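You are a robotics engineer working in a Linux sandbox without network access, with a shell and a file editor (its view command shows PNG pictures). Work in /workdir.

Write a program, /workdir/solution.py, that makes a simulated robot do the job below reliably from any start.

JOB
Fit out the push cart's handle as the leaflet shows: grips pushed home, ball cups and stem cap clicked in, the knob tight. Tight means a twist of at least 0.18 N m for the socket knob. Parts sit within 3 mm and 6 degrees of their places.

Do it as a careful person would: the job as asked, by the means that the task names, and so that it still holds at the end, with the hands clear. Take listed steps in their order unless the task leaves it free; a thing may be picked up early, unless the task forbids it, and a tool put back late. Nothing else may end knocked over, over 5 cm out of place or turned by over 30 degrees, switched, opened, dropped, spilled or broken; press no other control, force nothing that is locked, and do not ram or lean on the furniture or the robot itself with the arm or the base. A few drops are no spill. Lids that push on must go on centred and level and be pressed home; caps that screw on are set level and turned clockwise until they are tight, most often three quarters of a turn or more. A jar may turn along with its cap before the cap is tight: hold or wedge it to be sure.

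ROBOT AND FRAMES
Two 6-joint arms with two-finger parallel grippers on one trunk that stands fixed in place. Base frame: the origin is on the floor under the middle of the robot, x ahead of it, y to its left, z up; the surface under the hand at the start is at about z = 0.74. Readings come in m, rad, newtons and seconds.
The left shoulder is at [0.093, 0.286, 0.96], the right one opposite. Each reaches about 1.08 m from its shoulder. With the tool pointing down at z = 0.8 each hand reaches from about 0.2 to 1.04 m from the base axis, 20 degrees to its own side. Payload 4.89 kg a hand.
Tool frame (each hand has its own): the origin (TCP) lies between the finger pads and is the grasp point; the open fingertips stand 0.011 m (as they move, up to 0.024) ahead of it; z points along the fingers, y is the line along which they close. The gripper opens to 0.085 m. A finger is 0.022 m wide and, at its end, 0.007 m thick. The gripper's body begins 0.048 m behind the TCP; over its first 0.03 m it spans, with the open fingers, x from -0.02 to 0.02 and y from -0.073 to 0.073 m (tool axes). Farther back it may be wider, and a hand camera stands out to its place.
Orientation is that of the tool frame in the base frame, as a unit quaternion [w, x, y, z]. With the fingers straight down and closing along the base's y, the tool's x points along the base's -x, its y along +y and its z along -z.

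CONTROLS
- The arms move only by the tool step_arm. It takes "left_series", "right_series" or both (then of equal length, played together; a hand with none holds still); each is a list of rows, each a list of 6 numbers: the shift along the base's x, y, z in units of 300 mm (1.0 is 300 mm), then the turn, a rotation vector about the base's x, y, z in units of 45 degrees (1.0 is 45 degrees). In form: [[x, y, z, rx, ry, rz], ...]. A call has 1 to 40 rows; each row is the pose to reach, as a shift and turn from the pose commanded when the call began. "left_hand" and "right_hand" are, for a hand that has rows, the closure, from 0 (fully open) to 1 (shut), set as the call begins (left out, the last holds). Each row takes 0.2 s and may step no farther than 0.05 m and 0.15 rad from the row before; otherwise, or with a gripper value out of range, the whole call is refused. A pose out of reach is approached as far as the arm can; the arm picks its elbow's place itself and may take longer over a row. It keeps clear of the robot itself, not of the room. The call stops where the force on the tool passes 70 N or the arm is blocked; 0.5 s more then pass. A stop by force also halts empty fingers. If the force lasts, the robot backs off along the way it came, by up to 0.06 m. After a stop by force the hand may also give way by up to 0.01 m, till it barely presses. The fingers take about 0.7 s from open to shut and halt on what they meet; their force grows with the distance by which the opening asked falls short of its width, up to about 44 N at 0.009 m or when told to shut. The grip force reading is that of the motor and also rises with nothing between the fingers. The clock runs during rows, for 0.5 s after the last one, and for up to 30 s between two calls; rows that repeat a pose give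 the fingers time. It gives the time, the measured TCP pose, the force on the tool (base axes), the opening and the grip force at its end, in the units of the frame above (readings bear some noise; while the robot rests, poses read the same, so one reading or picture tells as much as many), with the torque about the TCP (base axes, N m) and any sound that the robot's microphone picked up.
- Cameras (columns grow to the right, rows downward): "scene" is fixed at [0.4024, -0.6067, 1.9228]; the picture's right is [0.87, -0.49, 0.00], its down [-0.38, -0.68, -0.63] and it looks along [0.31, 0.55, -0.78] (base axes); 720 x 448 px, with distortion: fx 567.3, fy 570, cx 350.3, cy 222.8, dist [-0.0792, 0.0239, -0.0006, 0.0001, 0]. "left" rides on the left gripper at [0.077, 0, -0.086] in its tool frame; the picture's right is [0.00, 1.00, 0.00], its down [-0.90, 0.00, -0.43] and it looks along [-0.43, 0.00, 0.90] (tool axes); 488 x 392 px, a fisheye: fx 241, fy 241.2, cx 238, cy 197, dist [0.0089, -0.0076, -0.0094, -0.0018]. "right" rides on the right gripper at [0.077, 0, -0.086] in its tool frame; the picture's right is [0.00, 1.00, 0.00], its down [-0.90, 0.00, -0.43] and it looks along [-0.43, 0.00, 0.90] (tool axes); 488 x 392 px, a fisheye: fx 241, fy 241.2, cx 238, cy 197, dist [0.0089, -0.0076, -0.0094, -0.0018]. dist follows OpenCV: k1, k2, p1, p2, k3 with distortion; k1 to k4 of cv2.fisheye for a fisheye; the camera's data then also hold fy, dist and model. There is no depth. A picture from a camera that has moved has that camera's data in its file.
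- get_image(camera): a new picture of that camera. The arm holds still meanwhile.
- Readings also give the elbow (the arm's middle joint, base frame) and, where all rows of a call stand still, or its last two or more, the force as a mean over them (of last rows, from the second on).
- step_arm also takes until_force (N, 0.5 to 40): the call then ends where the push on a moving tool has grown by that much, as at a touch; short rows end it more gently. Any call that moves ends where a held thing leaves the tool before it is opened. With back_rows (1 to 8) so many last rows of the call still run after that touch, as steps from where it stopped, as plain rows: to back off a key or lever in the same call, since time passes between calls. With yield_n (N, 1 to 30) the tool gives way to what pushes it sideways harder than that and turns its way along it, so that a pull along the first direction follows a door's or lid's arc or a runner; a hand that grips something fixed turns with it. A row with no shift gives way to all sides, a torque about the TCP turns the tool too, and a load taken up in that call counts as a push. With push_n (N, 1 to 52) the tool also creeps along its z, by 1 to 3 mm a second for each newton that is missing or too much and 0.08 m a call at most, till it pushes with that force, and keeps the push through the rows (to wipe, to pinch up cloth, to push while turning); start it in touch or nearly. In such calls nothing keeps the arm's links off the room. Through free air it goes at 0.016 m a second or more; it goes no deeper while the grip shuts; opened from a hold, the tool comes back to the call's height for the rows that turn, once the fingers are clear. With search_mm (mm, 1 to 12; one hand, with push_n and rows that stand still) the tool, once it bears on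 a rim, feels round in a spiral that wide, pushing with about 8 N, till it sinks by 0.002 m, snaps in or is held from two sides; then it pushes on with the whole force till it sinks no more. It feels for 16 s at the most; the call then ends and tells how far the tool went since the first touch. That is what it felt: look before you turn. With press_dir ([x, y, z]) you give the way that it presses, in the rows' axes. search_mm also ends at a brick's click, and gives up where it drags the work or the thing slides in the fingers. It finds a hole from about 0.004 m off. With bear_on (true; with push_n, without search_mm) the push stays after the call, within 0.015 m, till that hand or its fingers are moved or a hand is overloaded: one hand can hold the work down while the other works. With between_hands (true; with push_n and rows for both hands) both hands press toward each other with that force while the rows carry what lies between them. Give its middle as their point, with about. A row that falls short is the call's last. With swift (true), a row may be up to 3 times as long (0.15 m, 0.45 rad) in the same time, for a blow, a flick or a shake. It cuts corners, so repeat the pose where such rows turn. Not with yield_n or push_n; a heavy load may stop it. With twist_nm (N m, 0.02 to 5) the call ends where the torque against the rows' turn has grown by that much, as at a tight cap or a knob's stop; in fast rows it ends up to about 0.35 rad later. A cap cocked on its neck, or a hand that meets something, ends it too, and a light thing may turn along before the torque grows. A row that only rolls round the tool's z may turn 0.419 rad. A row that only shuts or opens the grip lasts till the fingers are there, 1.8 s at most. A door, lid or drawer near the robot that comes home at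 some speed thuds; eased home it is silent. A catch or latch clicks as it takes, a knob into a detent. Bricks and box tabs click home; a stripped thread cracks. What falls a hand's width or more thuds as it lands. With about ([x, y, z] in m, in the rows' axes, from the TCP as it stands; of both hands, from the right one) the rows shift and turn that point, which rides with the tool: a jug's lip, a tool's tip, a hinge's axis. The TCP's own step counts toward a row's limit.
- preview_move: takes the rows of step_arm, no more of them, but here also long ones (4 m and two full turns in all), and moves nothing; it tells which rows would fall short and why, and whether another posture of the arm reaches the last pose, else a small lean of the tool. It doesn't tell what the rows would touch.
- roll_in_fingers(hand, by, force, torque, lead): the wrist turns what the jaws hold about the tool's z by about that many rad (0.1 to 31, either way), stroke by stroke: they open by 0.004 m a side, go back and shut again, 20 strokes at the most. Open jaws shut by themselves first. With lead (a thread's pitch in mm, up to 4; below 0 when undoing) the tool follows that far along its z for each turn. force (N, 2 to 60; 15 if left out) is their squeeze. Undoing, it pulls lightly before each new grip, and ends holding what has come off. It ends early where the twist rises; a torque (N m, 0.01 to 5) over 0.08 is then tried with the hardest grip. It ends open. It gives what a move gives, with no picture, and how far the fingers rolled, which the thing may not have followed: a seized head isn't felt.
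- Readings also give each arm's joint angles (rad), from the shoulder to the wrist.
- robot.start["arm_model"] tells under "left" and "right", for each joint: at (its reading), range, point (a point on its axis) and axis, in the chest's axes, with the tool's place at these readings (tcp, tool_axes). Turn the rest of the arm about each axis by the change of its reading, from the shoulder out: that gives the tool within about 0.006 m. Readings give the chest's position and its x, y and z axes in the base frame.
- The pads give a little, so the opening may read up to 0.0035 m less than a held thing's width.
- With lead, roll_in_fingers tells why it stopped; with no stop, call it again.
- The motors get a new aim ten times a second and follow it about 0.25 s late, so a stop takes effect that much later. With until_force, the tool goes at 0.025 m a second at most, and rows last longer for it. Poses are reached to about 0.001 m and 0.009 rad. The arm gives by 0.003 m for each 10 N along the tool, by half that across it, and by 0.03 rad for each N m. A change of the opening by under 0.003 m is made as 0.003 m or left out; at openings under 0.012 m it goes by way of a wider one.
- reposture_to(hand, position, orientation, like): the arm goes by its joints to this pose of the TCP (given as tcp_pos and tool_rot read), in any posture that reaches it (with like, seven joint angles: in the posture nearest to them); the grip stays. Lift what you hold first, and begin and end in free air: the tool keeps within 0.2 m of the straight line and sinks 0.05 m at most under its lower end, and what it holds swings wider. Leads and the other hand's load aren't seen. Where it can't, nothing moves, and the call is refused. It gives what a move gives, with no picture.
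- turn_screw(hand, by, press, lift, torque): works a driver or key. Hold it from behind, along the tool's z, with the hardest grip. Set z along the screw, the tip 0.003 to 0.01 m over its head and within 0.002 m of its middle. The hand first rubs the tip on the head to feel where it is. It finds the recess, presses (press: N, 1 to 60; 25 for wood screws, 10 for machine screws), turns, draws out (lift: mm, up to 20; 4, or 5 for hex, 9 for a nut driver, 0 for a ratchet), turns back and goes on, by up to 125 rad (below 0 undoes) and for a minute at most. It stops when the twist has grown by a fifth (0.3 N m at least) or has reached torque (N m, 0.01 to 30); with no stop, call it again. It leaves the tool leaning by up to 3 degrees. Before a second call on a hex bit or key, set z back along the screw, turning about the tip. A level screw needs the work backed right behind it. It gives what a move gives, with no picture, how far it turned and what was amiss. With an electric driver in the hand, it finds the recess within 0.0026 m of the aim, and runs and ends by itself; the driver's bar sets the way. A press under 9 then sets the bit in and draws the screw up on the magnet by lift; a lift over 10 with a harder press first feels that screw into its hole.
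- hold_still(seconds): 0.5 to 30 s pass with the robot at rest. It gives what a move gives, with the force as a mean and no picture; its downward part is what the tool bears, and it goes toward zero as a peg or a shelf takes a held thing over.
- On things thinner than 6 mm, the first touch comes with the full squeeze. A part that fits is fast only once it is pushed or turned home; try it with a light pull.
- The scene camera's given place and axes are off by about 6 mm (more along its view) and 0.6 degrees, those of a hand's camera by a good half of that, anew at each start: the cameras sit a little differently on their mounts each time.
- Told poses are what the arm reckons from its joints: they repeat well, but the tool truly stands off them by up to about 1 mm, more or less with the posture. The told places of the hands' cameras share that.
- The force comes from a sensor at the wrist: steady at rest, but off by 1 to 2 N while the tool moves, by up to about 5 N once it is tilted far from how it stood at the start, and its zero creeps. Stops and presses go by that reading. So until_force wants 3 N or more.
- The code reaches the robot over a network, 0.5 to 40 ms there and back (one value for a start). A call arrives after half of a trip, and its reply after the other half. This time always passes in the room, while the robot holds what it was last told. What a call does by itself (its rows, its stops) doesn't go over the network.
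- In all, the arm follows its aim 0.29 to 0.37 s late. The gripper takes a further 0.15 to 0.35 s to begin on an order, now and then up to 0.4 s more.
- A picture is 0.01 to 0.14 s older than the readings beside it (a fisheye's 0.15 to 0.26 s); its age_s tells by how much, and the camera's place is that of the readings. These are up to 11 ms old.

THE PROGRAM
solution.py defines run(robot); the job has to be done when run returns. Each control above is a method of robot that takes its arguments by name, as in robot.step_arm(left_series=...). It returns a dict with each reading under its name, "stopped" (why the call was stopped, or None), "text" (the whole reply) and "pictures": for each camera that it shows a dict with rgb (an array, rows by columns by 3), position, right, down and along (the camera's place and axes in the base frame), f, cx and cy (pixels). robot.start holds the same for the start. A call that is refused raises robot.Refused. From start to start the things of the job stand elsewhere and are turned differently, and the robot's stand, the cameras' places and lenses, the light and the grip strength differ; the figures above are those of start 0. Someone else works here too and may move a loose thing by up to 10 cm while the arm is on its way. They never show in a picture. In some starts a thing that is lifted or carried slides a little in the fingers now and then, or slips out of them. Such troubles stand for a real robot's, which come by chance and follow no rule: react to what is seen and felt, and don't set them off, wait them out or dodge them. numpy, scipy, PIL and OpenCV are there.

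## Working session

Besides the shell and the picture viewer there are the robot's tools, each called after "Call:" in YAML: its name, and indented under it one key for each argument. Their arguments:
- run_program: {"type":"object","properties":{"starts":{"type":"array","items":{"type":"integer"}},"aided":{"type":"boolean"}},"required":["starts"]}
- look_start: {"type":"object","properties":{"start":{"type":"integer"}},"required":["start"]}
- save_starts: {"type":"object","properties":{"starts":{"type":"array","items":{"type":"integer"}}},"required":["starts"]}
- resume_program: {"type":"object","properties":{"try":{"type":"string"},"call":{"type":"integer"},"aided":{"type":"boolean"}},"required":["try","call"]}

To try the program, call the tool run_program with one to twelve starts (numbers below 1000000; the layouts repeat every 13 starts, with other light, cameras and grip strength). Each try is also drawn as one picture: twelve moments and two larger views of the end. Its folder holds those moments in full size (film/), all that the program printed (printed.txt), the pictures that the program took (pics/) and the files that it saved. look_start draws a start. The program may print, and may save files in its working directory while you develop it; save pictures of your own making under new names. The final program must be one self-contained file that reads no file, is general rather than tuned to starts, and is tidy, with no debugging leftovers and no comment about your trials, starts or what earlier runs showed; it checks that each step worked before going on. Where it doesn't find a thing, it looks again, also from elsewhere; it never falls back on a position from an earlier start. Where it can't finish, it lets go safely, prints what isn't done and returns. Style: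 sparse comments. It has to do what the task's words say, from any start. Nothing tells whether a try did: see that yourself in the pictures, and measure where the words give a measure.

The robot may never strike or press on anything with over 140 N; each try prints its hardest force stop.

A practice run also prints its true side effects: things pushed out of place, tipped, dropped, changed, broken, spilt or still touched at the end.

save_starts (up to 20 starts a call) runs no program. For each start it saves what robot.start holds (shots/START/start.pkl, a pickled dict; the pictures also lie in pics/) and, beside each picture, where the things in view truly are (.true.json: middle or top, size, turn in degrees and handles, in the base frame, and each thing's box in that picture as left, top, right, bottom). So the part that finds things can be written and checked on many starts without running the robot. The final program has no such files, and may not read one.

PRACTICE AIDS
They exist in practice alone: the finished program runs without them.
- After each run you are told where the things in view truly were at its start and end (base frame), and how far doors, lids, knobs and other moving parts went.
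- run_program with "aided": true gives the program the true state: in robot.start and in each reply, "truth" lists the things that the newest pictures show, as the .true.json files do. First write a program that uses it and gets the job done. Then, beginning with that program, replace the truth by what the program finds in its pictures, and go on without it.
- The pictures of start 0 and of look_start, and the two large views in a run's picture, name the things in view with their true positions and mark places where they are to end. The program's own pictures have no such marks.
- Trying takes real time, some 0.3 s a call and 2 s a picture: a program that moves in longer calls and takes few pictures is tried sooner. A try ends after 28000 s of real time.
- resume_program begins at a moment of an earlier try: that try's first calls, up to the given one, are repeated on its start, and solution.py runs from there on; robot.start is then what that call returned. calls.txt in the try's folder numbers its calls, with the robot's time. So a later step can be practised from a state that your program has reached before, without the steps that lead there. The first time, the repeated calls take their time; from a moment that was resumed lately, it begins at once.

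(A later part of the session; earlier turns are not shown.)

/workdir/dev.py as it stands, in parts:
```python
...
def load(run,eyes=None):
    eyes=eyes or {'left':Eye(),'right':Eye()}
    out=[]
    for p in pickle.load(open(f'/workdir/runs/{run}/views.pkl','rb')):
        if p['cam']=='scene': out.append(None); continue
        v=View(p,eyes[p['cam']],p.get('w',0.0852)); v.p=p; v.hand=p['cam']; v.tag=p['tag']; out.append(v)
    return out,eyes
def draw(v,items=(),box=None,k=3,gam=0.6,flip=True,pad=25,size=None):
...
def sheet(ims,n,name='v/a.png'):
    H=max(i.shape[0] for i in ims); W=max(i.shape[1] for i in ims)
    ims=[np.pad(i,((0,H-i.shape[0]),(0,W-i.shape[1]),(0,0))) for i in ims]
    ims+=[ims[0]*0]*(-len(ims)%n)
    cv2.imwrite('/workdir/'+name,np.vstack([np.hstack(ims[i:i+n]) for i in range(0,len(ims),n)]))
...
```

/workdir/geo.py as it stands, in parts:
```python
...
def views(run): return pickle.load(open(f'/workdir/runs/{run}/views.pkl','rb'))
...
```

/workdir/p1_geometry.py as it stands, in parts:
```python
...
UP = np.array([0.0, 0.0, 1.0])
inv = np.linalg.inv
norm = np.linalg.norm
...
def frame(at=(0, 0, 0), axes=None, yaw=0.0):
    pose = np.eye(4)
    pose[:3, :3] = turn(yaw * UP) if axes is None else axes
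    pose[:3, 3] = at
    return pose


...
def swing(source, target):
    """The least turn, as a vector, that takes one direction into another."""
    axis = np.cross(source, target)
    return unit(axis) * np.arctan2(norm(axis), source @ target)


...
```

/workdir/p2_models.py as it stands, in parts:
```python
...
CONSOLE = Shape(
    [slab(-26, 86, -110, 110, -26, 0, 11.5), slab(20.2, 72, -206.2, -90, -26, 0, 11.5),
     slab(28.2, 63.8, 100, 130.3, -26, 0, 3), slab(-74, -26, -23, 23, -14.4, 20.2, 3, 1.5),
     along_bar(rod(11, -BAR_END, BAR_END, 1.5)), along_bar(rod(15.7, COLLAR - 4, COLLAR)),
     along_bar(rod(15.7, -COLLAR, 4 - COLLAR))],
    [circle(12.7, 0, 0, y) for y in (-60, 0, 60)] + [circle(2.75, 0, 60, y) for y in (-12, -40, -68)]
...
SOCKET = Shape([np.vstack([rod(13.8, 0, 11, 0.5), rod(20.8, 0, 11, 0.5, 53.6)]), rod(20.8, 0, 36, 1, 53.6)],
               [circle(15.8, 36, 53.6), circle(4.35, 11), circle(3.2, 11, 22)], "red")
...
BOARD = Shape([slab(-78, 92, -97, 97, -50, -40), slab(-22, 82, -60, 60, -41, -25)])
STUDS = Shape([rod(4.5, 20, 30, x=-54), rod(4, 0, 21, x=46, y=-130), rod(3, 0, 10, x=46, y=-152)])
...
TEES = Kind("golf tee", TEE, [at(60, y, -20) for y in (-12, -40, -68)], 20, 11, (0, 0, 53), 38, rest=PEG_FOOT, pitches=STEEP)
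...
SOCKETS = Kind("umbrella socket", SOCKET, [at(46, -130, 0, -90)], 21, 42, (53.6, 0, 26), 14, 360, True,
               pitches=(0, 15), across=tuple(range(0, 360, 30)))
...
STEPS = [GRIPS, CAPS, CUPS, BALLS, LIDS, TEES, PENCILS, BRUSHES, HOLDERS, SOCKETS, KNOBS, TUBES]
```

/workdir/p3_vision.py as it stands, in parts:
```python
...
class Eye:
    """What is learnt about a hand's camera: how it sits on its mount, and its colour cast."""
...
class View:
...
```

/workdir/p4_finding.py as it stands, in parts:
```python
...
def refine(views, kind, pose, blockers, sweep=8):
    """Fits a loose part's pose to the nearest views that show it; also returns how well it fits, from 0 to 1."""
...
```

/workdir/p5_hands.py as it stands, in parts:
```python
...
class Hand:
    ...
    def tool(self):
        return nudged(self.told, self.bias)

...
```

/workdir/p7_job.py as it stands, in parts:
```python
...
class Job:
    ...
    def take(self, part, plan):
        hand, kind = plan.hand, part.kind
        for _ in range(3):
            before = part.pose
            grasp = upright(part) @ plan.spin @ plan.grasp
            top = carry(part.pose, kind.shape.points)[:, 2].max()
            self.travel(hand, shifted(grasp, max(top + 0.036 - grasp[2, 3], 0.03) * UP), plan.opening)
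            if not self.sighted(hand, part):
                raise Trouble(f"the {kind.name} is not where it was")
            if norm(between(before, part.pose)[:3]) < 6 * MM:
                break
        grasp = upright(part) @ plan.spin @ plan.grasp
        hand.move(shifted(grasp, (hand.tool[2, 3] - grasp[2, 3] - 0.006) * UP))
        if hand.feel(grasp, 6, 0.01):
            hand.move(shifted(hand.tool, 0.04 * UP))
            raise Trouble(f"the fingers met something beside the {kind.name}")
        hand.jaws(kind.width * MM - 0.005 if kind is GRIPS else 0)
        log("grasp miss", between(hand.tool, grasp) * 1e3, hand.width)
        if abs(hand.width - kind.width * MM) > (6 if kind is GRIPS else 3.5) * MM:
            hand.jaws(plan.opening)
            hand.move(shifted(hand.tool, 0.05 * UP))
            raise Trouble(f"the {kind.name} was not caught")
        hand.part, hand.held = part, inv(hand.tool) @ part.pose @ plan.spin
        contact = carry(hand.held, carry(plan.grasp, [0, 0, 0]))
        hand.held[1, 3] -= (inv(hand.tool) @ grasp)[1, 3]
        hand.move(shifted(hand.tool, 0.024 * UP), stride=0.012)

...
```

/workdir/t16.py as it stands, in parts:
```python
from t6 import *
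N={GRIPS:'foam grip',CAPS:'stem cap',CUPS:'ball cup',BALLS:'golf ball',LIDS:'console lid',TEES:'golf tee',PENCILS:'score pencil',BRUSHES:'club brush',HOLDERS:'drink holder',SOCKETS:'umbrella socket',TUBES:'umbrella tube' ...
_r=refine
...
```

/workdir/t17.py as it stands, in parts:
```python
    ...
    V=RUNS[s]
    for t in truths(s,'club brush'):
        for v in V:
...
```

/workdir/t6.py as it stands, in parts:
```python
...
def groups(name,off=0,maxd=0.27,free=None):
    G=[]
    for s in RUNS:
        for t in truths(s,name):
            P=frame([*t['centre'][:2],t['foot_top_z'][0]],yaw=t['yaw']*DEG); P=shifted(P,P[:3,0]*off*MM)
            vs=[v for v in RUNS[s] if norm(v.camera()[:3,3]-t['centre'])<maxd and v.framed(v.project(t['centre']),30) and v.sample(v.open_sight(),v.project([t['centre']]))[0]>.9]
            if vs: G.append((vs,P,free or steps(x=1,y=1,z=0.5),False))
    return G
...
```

View /workdir/v/a.png

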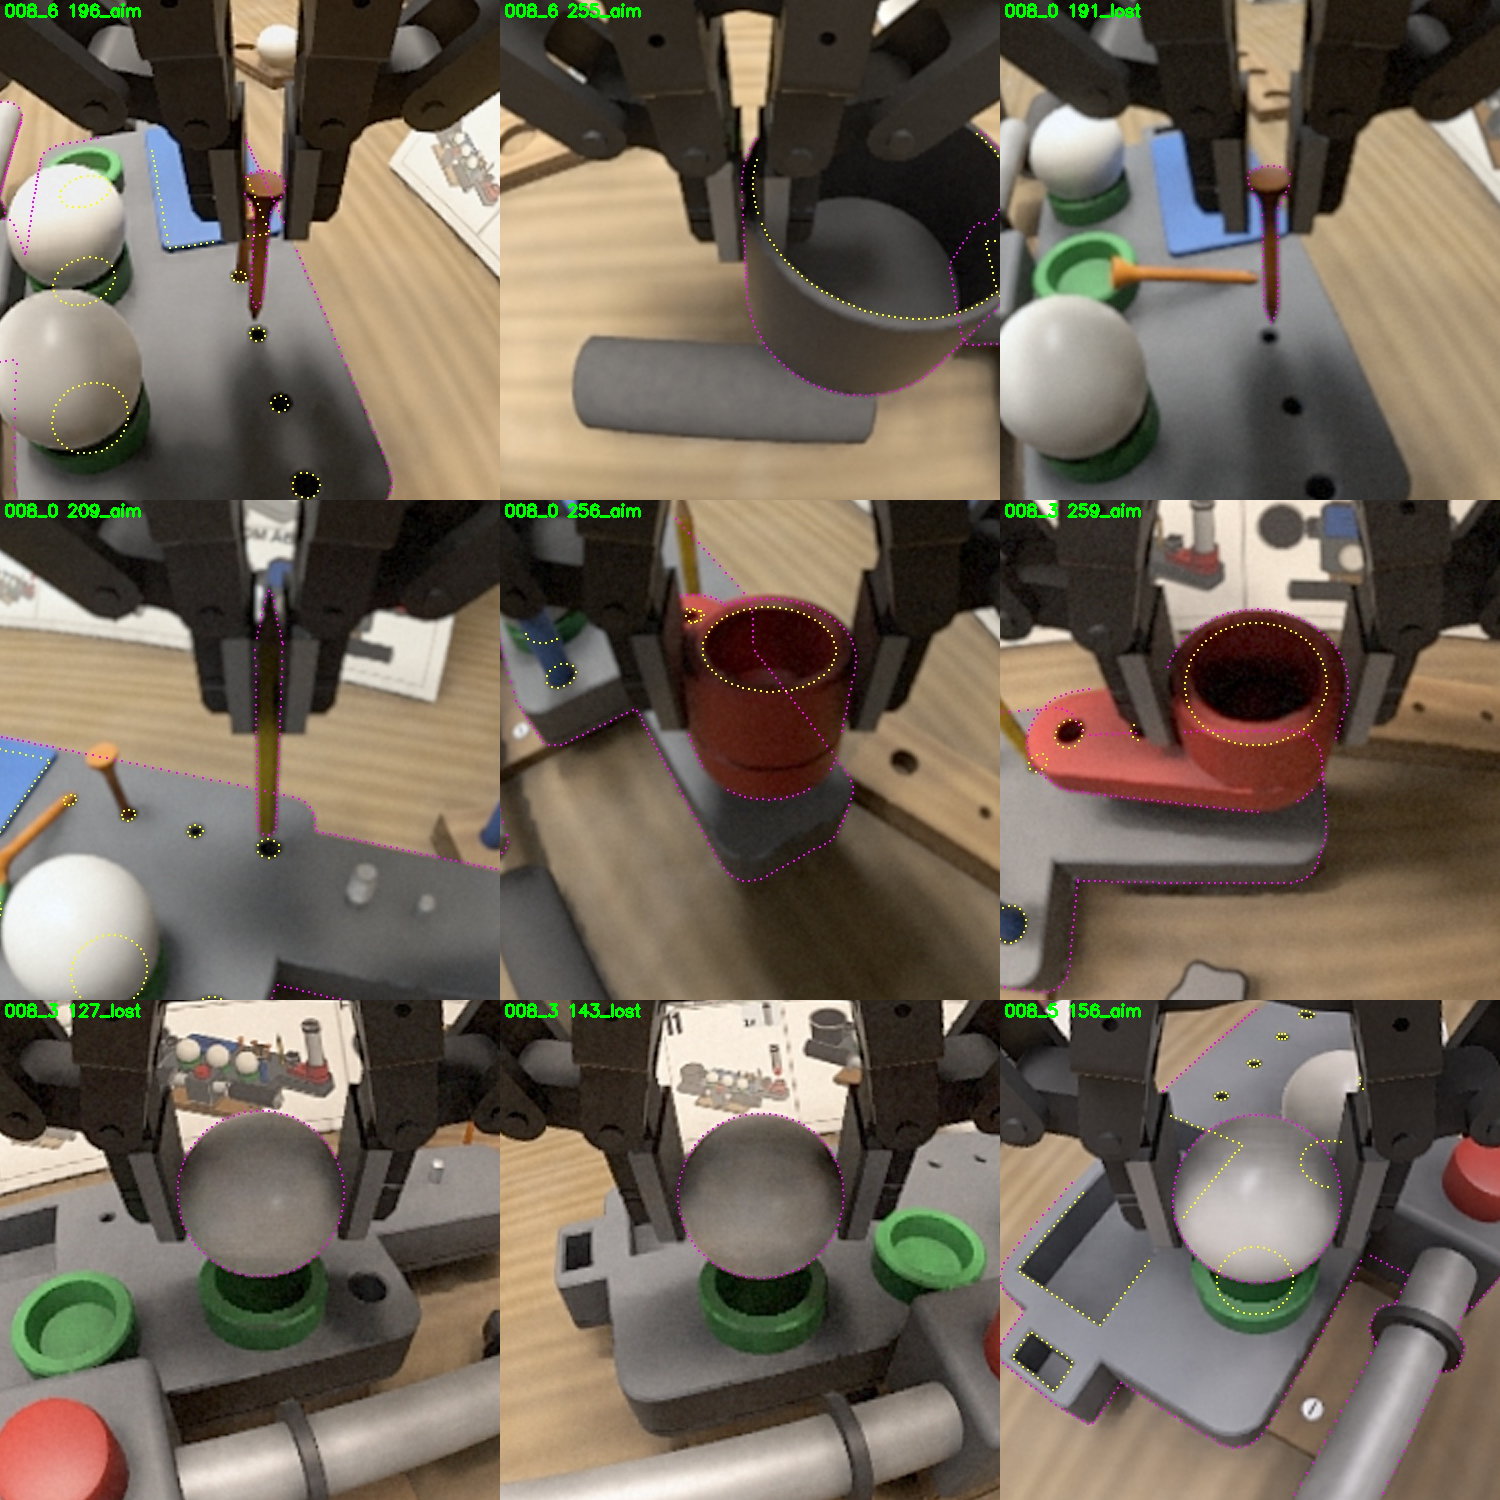

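```bash
cd /workdir && cat > t20.py <<'E'
exec(open('dev.py').read())
import re,glob
NAME={'lid':'console lid','pencil':'score pencil','brush':'club brush'}
for s in (3,5,6,0):
    run=f'008_start{s}'
    V={p['tag']:p for p in pickle.load(open(f'runs/{run}/views.pkl','rb'))}
    L=open(f'runs/{run}/printed.txt').read().split('\n')
    names=set(t['name'] for p in V.values() for t in p['truth'] or [])
    if s==3: print(names); print(V['32']['truth'][0])
    for i,l in enumerate(L):
        if '=====' in l: kind=re.search(r'===== (.*) (left|right)',l); k,h=kind.groups()
        if 'sighted' in l: take=L[i-1].split()[0]
        if 'grasp miss' in l:
            g=np.array(eval(re.search(r't [\d.]+ (\[.*?\])',L[i-1]).group(1)))
        if '> held' in l:
            n=L[i-1].split()[0]
            if n not in V: continue
            j=i-2
            while not re.search(r't [\d.]+ (\[.*?\])',L[j]): j-=1
            a=np.array(eval(re.search(r't [\d.]+ (\[.*?\])',L[j]).group(1)))
            def near(p,at):
                c=[t for t in p['truth'] if k.split()[-1] in t['name']]
                return min(c,key=lambda t:norm(np.array(t['centre'])-at)) if c else None
            t0,t1=near(V[take],g),near(V[n],a)
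            if not(t0 and t1): print(s,k,'no truth'); continue
            R0=View(V[take],Eye(),.04).tool[:3,:3]; R1=View(V[n],Eye(),.04).tool[:3,:3]
            d0=(np.array(t0['centre'])-g)@R0; d1=(np.array(t1['centre'])-a)@R1
            print(s,n,k[:12].ljust(12),'true slide',np.round((d1-d0)*1e3,1),'tilt',t0['tilt'],t1['tilt'],'|',re.sub(' +',' ',l[9:])[:62])
E
python3 t20.py
```

```text
{'umbrella tube', 'drink holder', 'score pencil', 'golf ball', 'golf tee', 'ball cup', 'club brush', 'console lid', 'umbrella socket', 'foam grip', 'stem cap'}
{'name': 'foam grip', 'centre': [0.754, 0.309, 0.793], 'size': [0.1, 0.033, 0.033], 'yaw': -90.0, 'tilt': 0, 'foot_top_z': [0.776, 0.809]}
3 32 foam grip    true slide [-0.6  0.1 -0.6] tilt 0 0 |  [-2.13 -0.09 5.27 0.18 73.17 5.49] [0.73, 0.99, 0.98]
3 46 foam grip    true slide [0.  0.4 0. ] tilt 0 1 |  [-2.64 0.07 5.55 0.08 49.24 -1.12] [0.68, 1.0, 1.0]
3 60 stem cap     true slide [-0.2 -0.3  0.3] tilt 0 0 |  [ -0.66 -0.24 0.24 0.14 -83.72 0. ] [1.0, 0.98, 1.0]
3 77 ball cup     true slide [ 0.5  0.5 -0.3] tilt 0 1 |  [ 0.81 -0.22 -0.5 -0.35 18.85 0. ] [0.89, 1.0, 1.0]
3 94 ball cup     true slide [-172.3  344.3   60.4] tilt 0 0 |  [ 0.67 -0.03 -0.45 -0.58 16.27 0. ] [0.94, 1.0, 1.0]
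3 109 ball cup     true slide [-116.4  174.7   59.4] tilt 0 0 |  [ 0.44 -0.09 -0.37 -0.51 14.8 -0. ] [0.97, 1.0, 1.0]
3 127 golf ball    true slide [ 0.9 -1.1  0.5] tilt 0 1 |  [ 0.37 -0.11 -0.84 -0.11 11.95 0. ] [0.88, 1.0, 0.12]
3 143 golf ball    true slide [ 0.1 -0.2  0.4] tilt 0 1 |  [ -0.13 -0.07 -0.37 0.07 -19.1 0. ] [0.92, 1.0, 0.0]
3 153 lid          true slide [-0.1  0.  -0.1] tilt 0 0 |  [ 1.15 -0.17 -2.03 3.76 -2.13 0.03] [0.86, 0.48, 1.0]
3 170 golf tee     true slide [-0.1 -0.2  0.1] tilt 3 1 |  [ -2.09 0.8 2.26 -5.65 -12.87 -0. ] [0.92, 1.0, 0.79]
3 183 golf tee     true slide [ 0.6  0.6 -0.3] tilt 3 0 |  [-0.83 0.14 1.19 1.6 16.23 0. ] [0.94, 1.0, 0.62]
3 198 golf tee     true slide [-0.8  0.6  0.1] tilt 3 2 |  [ 0.47 0.05 0.62 2.39 32.41 0. ] [0.84, 1.0, 0.54]
3 212 pencil       true slide [ 0.3 -0.6 -0.5] tilt 0 0 |  [ -1.68 0.26 0.6 -0.33 -21.98 -0. ] [0.89, 0.73, 0.96]
3 227 brush        true slide [-0.2  0.4  0.3] tilt 0 0 |  [ 0.01 -0.2 -0.26 5.34 6.84 -0. ] [0.8, 0.58, 1.0]
3 243 drink holder true slide [0.6 1.2 0.4] tilt 0 0 |  [-0.13 0.9 0.14 -4.1 4.59 -6.75] [0.91, 0.72, 0.91]
3 259 umbrella soc true slide [-0.8  1.2  0.8] tilt 0 0 |  [ 0.46 0.25 -2.4 5.48 -156.97 -8.99] [0.72, 0.8, 0.94]
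5 32 foam grip    true slide [-0.3 -0.2  0.1] tilt 0 1 |  [-2.34 0.39 6.3 0.01 72.6 -2.35] [0.65, 0.99, 0.99]
5 49 foam grip    true slide [-0.6 -0.3  0.1] tilt 15 10 |  [-2.76 0.14 7.1 0.04 70.17 1.63] [0.66, 1.0, 1.0]
5 64 stem cap     true slide [ 0.5 -0.   0.2] tilt 0 0 |  [ -0.62 0.08 0.16 0.38 -78.79 0. ] [0.93, 0.99, 1.0]
5 81 ball cup     true slide [ 0.4  0.  -0.1] tilt 0 1 |  [ 0.08 0.32 -0.86 -1.76 21.67 -0. ] [0.85, 0.99, 1.0]
5 98 ball cup     true slide [-132.1  306.2   58. ] tilt 0 0 |  [ 0.11 0.29 -0.79 -1.36 14.78 0. ] [0.91, 0.99, 1.0]
5 115 ball cup     true slide [-44.2 200.4  59.6] tilt 0 0 |  [ 0.14 0.19 -0.54 2.44 11.04 0. ] [0.94, 1.0, 1.0]
5 131 golf ball    true slide [  0.1  -0.9 -11. ] tilt 0 1 |  [ -1.72 0.09 -7.38 0.02 -20.19 -0. ] [0.55, 1.0, 0.73]
5 146 golf ball    true slide [ 0.2  0.1 -0.2] tilt 0 0 |  [-0.4 0.15 -0.28 -0.04 -0.78 0. ] [0.9, 1.0, 0.11]
5 156 golf ball    true slide [-0.3 -0.1 -0.2] tilt 0 1 |  [-0.07 0.23 -0.15 0.06 -3.43 -0. ] [0.97, 1.0, 0.76]
5 170 lid          true slide [-0.3 -0.7  3.8] tilt 0 1 |  [ 0.11 0.22 4.13 -7.7 -15.35 4.32] [0.7, 0.63, 1.0]
5 184 golf tee     true slide [0.6 0.1 0.1] tilt 3 1 |  [ -1.02 0.69 0.98 -4.87 -15.59 -0. ] [0.89, 1.0, 0.72]
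5 197 golf tee     true slide [-0.   1.1 -0.4] tilt 3 0 |  [-1.22 0.35 1.45 -1.67 16.55 -0. ] [0.83, 1.0, 0.41]
5 212 golf tee     true slide [0.7 1.  0.1] tilt 3 0 |  [-0.73 0.14 1.97 0.85 12.74 0. ] [0.92, 1.0, 0.48]
5 227 pencil       true slide [ 0.9  0.5 -0.4] tilt 0 0 |  [ -3.03 0.25 2.57 -0.3 -34.13 0. ] [0.84, 0.71, 0.97]
5 240 brush        true slide [-0.1  0.   0.2] tilt 0 0 |  [-1.66 0.38 1.52 -1.51 -5.32 -0. ] [0.76, 1.0, 1.0]
5 256 drink holder true slide [1.  1.6 0. ] tilt 0 0 |  [-0.46 0.69 0.33 1.34 4.33 -8.64] [0.87, 0.72, 0.91]
5 272 umbrella soc true slide [0.  1.2 0.1] tilt 0 0 |  [ 0.2 0.29 -2.09 5.91 -158.93 -4.97] [0.72, 0.81, 1.0]
6 33 foam grip    true slide [ 2.2 -0.2 -0.4] tilt 0 1 |  [ 0.95 0.22 9.99 -0.08 -16.38 0.56] [0.86, 1.0, 1.0]
6 49 foam grip    true slide [ 0.6 -0.5 -1. ] tilt 0 0 |  [ 0.27 0.39 9.98 0.37 19.7 -2.67] [0.88, 0.63, 0.99]
6 64 stem cap     true slide [ 0.6  1.1 -0.2] tilt 0 0 |  [ -0.81 0.05 1.11 0.32 -56.77 0. ] [0.88, 0.99, 1.0]
6 79 ball cup     true slide [ 0.6  0.3 -0.1] tilt 0 1 |  [-0.18 0.07 0.02 -1.37 9.27 0. ] [0.91, 1.0, 1.0]
6 98 ball cup     true slide [269.9 158.9  40.6] tilt 0 0 |  [ 0.18 0.03 0.27 -0.21 20.26 0. ] [0.92, 0.99, 1.0]
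6 113 ball cup     true slide [-140.6   38.9   57. ] tilt 0 0 |  [-0.1 0.14 -0.57 1.3 17.08 -0. ] [0.97, 0.99, 1.0]
6 130 golf ball    true slide [ 0.7 -0.1 -0.2] tilt 0 0 |  [ 0.22 -0.08 0.11 0.04 -6.34 -0. ] [0.89, 1.0, 0.65]
6 147 golf ball    true slide [ 0.3 -0.7 -0.2] tilt 0 1 |  [ -0.14 0.01 0.25 -0.03 -14.32 0. ] [0.89, 1.0, 0.08]
6 164 lid          true slide [-1.8  0.7  0.2] tilt 0 0 |  [ 0.3 -0.09 -0.08 -2.65 -1.69 3.57] [0.82, 0.62, 1.0]
6 181 golf tee     true slide [0.5 0.2 0.1] tilt 3 1 |  [ 0.82 0.45 -1.35 -2.04 2.73 0. ] [0.91, 1.0, 0.48]
6 196 golf tee     true slide [-0.1  0.4 -0.4] tilt 3 1 |  [ -6.27 0.62 2.91 -3.15 -94.7 -0. ] [0.85, 1.0, 0.62]
6 212 golf tee     true slide [ 0.1  0.6 -0.6] tilt 3 3 |  [ 2.7 -0. -1.49 2.47 35.15 0. ] [0.91, 1.0, 0.49]
6 225 pencil       true slide [-0.2  0.1  0.7] tilt 0 0 |  [-0.76 0.71 0.99 -3.47 -9.91 0. ] [0.93, 0.76, 0.71]
6 239 brush        true slide [0.3 0.2 0.1] tilt 0 0 |  [ -1.11 -0.11 -0.46 4.48 -13.58 -0. ] [0.79, 1.0, 0.99]
6 255 drink holder true slide [ 0.2 -0.1  0.3] tilt 0 0 |  [-0.5 1.05 0.49 -7.16 4.43 -3.15] [0.9, 0.72, 0.94]
6 273 umbrella soc true slide [-0.2  0.8  0.4] tilt 0 0 |  [ 0.6 0.74 -1.04 -8.13 -3.77 -3.29] [0.69, 0.78, 0.9]
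0 32 foam grip    true slide [-0.   0.2 -0.3] tilt 0 1 |  [-5.83 -0.19 7.64 -0.1 32.99 3.04] [0.77, 1.0, 0.98]
0 46 foam grip    true slide [-1.1  0.8 -1. ] tilt 0 1 |  [-3.81 -0. 6.7 0.13 78.93 4.95] [0.69, 1.0, 1.0]
0 59 stem cap     true slide [ 0.6 -0.2  0.3] tilt 0 0 |  [ -0.48 0.02 0.15 0.23 -58.44 0. ] [0.9, 0.99, 1.0]
0 74 ball cup     true slide [ 0.4 -0.6  0.1] tilt 0 1 |  [ 0.53 -0.01 -0.48 3.1 16.56 -0. ] [0.9, 1.0, 1.0]
0 91 ball cup     true slide [-164.8  357.3   59.3] tilt 0 0 |  [-0.09 0. -0.35 -0.04 17.43 0. ] [0.92, 1.0, 1.0]
0 108 ball cup     true slide [-35.  124.6  59.9] tilt 0 0 |  [ 0.1 -0.04 -0.05 0.29 11.59 -0. ] [0.92, 1.0, 1.0]
0 123 golf ball    true slide [-0.1 -0.8  0.3] tilt 0 1 |  [ -0.26 -0.08 -0.26 0.08 -10.02 0. ] [0.88, 1.0, 0.75]
0 138 golf ball    true slide [0.4 0.1 0.1] tilt 0 0 |  [ 0.11 -0.16 -0.76 0.05 -1.09 -0. ] [0.92, 1.0, 0.15]
0 148 golf ball    true slide [-0.1  0.4 -0.6] tilt 0 0 |  [ 0.42 -0.01 -0.51 0.06 -10.64 -0. ] [0.86, 1.0, 0.81]
0 164 lid          true slide [ 0.  -1.   0.4] tilt 0 0 |  [ 0.35 0.06 -0.63 -2.56 -7.32 1.16] [0.75, 0.62, 1.0]
0 178 golf tee     true slide [-0.2  0.4  0.3] tilt 3 1 |  [ 7.12 -0.13 0.92 2.82 89.32 0. ] [0.82, 0.53, 0.87]
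0 191 golf tee     true slide [ 0.7 -0.2 -0. ] tilt 3 2 |  [-0.2 -0.39 1.27 6.72 33.88 -0. ] [0.91, 1.0, 0.17]
0 209 pencil       true slide [-0.3 -1.5  0.3] tilt 0 0 |  [ -2.33 -0.1 1.56 3.93 -31.2 0. ] [0.75, 0.69, 0.91]
0 225 brush        true slide [ 0.2  0.5 -0. ] tilt 0 0 |  [ 0.04 -0.03 -0.37 2.69 2.99 -0. ] [0.75, 1.0, 1.0]
0 241 drink holder true slide [ 1.1  1.7 -0. ] tilt 0 0 |  [ -0.68 0.57 0.42 0.51 8.09 -12.82] [0.86, 0.71, 0.91]
0 256 umbrella soc true slide [-0.1  1.7  3.3] tilt 0 9 |  [ 1.89 0.22 7.27 -1.2 119.07 -2.9 ] [0.62, 0.8, 1.0]
0 knob no truth
```

```bash
cd /workdir && python3 - <<'E'
exec(open('dev.py').read())
ims=[]
for run in ('004_start0','005_start2'):
    for p in pickle.load(open(f'runs/{run}/views.pkl','rb')):
        if 'grip' in str(p['tag']): print(run,p['tag'],p.get('w'),p['cam']); ims.append(p)
out=[]
for p in ims:
    if p.get('w',1)<.03:
        v=View(p,Eye(),p['w']); out.append(draw(v,box=(160,180,330,392),k=3,gam=.5))
for s,n in ((3,'32'),(6,'33'),(6,'49')):
    p={p['tag']:p for p in pickle.load(open(f'runs/008_start{s}/views.pkl','rb'))}[n]
    v=View(p,Eye(),p['w']); out.append(draw(v,box=(160,180,330,392),k=3,gam=.5))
sheet(out[-6:],3)
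E
```

```text
004_start0 grip above 0.0848 left
004_start0 grip shut 0.0228 left
004_start0 grip side 0.0852 right
004_start0 grip held 0.0228 left
004_start0 grip under 0.0852 right
```

View /workdir/v/a.png

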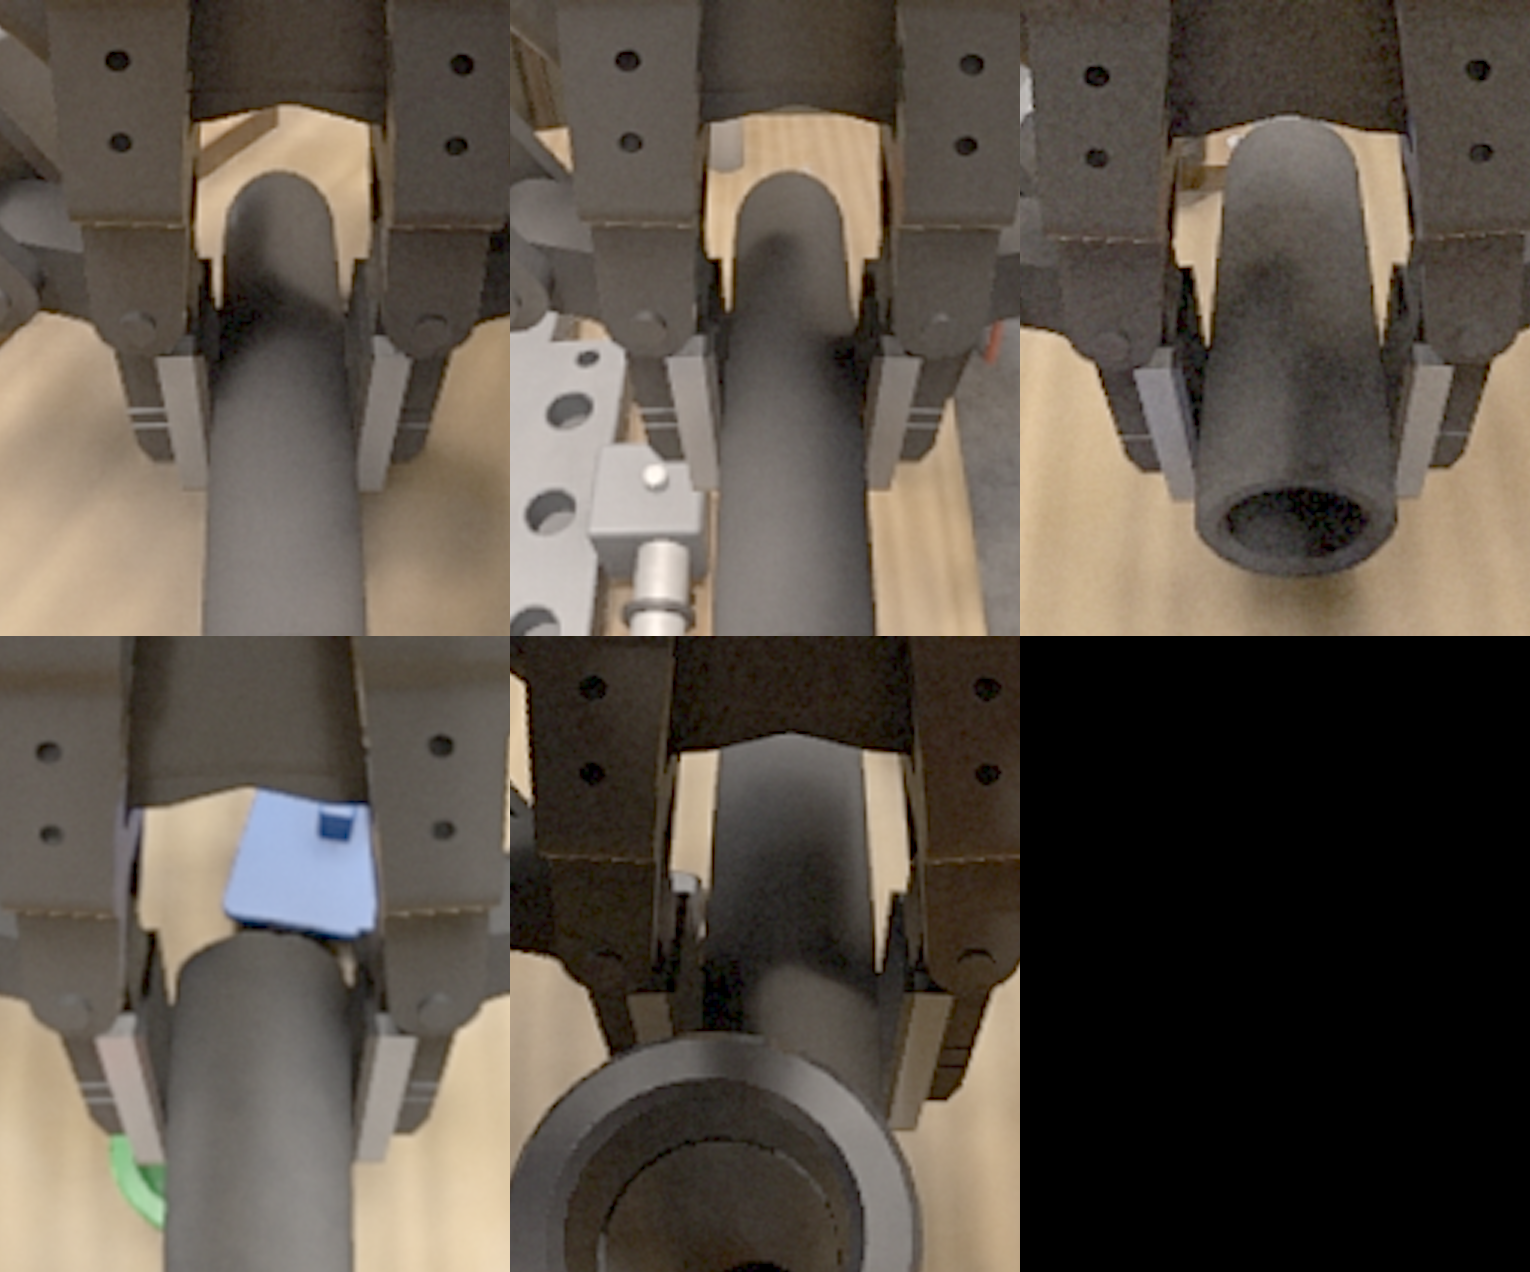

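```bash
cd /workdir && cat > t21.py <<'E'
exec(open('dev.py').read())
import re,glob
K={k.name:k for k in STEPS}
def events(run):
    V={p['tag']:p for p in pickle.load(open(f'runs/{run}/views.pkl','rb'))}
    L=open(f'runs/{run}/printed.txt').read().split('\n'); out=[]
    for i,l in enumerate(L):
        if l.startswith('STATE'):
            st=pickle.load(open(f'runs/{run}/state{int(l.split()[1]):03d}.pkl','rb'))
            eyes={}
            for h,e in zip(('left','right'),st['eyes']): eyes[h]=Eye(); eyes[h].seat,eyes[h].cast=e[:2]
        if '=====' in l: k,h=re.search(r'===== (.*) (left|right)',l).groups(); hi=h=='right'
        if 'sighted' in l: take=L[i-1].split()[0]
        if 'grasp miss' in l: g=np.array(eval(re.search(r't [\d.]+ (\[.*?\])',L[i-1]).group(1)))
        if '> held' in l:
            n=L[i-1].split()[0]
            if n not in V: continue
            v0,v1=(View(V[t],eyes[h],V[t]['w']) for t in (take,n)); v0.p=V[take]; v1.p=V[n]
            cand=[(a,p) for a,p,s in st['parts'] if a==k and not s]
            p=min(cand,key=lambda c:norm(c[1][:2,3]-g[:2]))[1]
            others=[(s,st['console'][hi]) for s in (CONSOLE,BOARD,STUDS)]+[(K[a].shape,q) for a,q,s in st['parts'] if q is not p]
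            if norm(p[:2,3]-g[:2])>.06: continue
            tool=frame(g+st['eyes'][hi][2][:3],v0.tool[:3,:3])
            e=dict(run=run,n=n,kind=K[k],take=v0,aim=v1,pose0=p,tool=tool,others=others,console=st['console'][hi],done=None); out.append(e)
        if '> seated' in l and L[i-1].split()[0] in V and out:
            t=L[i-1].split()[0]; out[-1]['done']=View(V[t],eyes[h],V[t]['w']); out[-1]['done'].p=V[t]
    return out
def evs(kind):
    E=[e for s in (3,5,6,0) for e in events(f'008_start{s}') if e['kind'] is kind]
    for e in E:
        e['pose'],e['q']=refine([e['take']],kind,e['pose0'],e['others'],5); e['held']=inv(e['tool'])@e['pose']
    return E
E
cat > t22.py <<'E'
exec(open('t21.py').read())
E=evs(SOCKETS)
ims=[]
for e in E:
    ims+=[draw(e['aim'],[(SOCKET,e['aim'].tool@e['held'])],k=2,size=(250,200),gam=.6)]
for e in E[:2]:
    ims+=[draw(e['done'],[(SOCKET,e['console']@SOCKETS.seats[0])],k=2,size=(250,200),gam=.6)]
sheet(ims,3)
E
python3 t22.py
```

```text
(no output)
```

View /workdir/v/a.png

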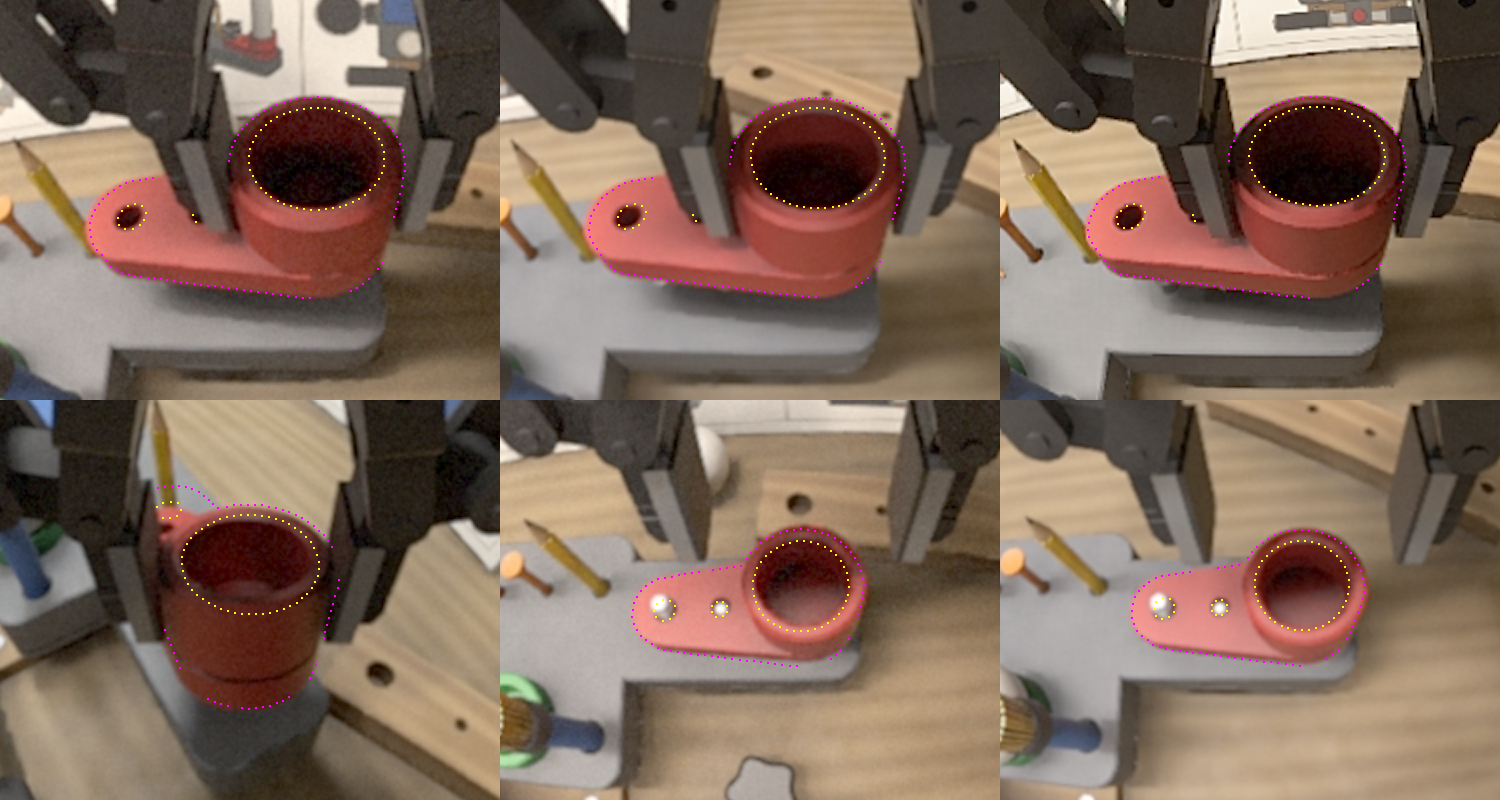

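```bash
cd /workdir && cat > t22.py <<'E'
exec(open('t21.py').read())
ims=[]
for kind,n,size in ((TEES,12,(60,130)),):
    for e in evs(kind)[:n]:
        a=draw(e['take'],[(kind.shape,e['pose'])],k=4,size=(40,110),gam=.6)
        b=draw(e['aim'],[(kind.shape,e['aim'].tool@e['held'])],k=4,size=(40,110),gam=.6)
        im=np.hstack([a,b]); cv2.putText(im,e['run'][-1]+':'+e['n'],(4,16),0,.55,(0,255,0),2); ims.append(im)
        print(e['run'],e['n'],'lean in rack',np.round(swing(UP,e['pose'][:3,2])@e['tool'][:3,:3]*1e3),round(e['q'],2))
sheet(ims,4)
E
python3 t22.py; awk '$1>=124 && $1<=136' runs/008_start5/printed.txt | cut -c1-150
```

```text
008_start3 170 lean in rack [-52.  16.  14.] 0.9
008_start3 183 lean in rack [-49.  16.  13.] 0.97
008_start3 198 lean in rack [ 6. 25. -2.] 0.8
008_start5 184 lean in rack [-47.  -5.  22.] 0.96
008_start5 197 lean in rack [-45.  -4.  21.] 0.9
008_start5 212 lean in rack [-50. -12.  14.] 0.9
008_start6 181 lean in rack [-38.  -5.  10.] 0.74
008_start6 196 lean in rack [-35.   1.   9.] 0.65
008_start6 212 lean in rack [10.  4. -3.] 0.82
008_start0 178 lean in rack [-45.   4.  21.] 0.77
008_start0 191 lean in rack [13. 28. -4.] 0.77
124 step l 9 {'left_hand': 0.31} t 217.0 [0.9157, 0.4169, 0.8275] F [-0.4, -0.3, -0.2] M [0.03, -0.06, -0.03] w 0.0589 0.0
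125 look left
126 step l 1  t 217.9 [0.9166, 0.4176, 0.8213] F [0.2, 0.4, -0.2] M [-0.09, 0.03, 0.01] w 0.0589 0.1
127 step l 5 {'until_force': 6} t 220.2 [0.916, 0.4171, 0.7813] F [-0.7, -0.5, -0.5] M [0.08, -0.1, -0.01] w 0.0589 0.1
128 step l 1 {'left_hand': 1.0} t 222.2 [0.916, 0.4171, 0.7815] F [-0.2, -0.1, -0.1] M [0.01, -0.03, -0.01] w 0.0426 31.2
129 step l 3  t 223.5 [0.916, 0.4172, 0.8049] F [-0.4, 0.3, -1.7] M [-0.06, -0.06, -0.01] w 0.0426 30.4
130 step l 21  t 228.7 [0.8088, 0.0292, 0.8445] F [0.4, 0.2, -0.7] M [-0.04, 0.05, 0.0] w 0.0422 30.4
131 look left
132 step l 3  t 230.2 [0.8079, 0.0302, 0.8298] F [-0.3, 0.6, -0.4] M [-0.09, -0.04, 0.0] w 0.0422 30.1
133 step l 1  t 231.1 [0.807, 0.0298, 0.8294] F [0.2, 0.5, -1.1] M [-0.08, 0.03, 0.01] w 0.0422 29.5
134 step l 1  t 232.0 [0.8081, 0.0296, 0.8299] F [0.5, 0.4, -1.2] M [-0.06, 0.08, 0.0] w 0.0422 29.4
135 step l 3 {'until_force': 4} t 233.3 [0.8077, 0.0293, 0.8198] F [-0.1, 1.3, 2.0] M [-0.09, 0.03, 0.0] w 0.0422 29.8
136 step l 1 {'left_hand': 0.43} t 234.6 [0.8076, 0.0295, 0.8188] F [-1.0, 1.2, 0.8] M [-0.18, -0.14, 0.01] w 0.0483 0.0
```

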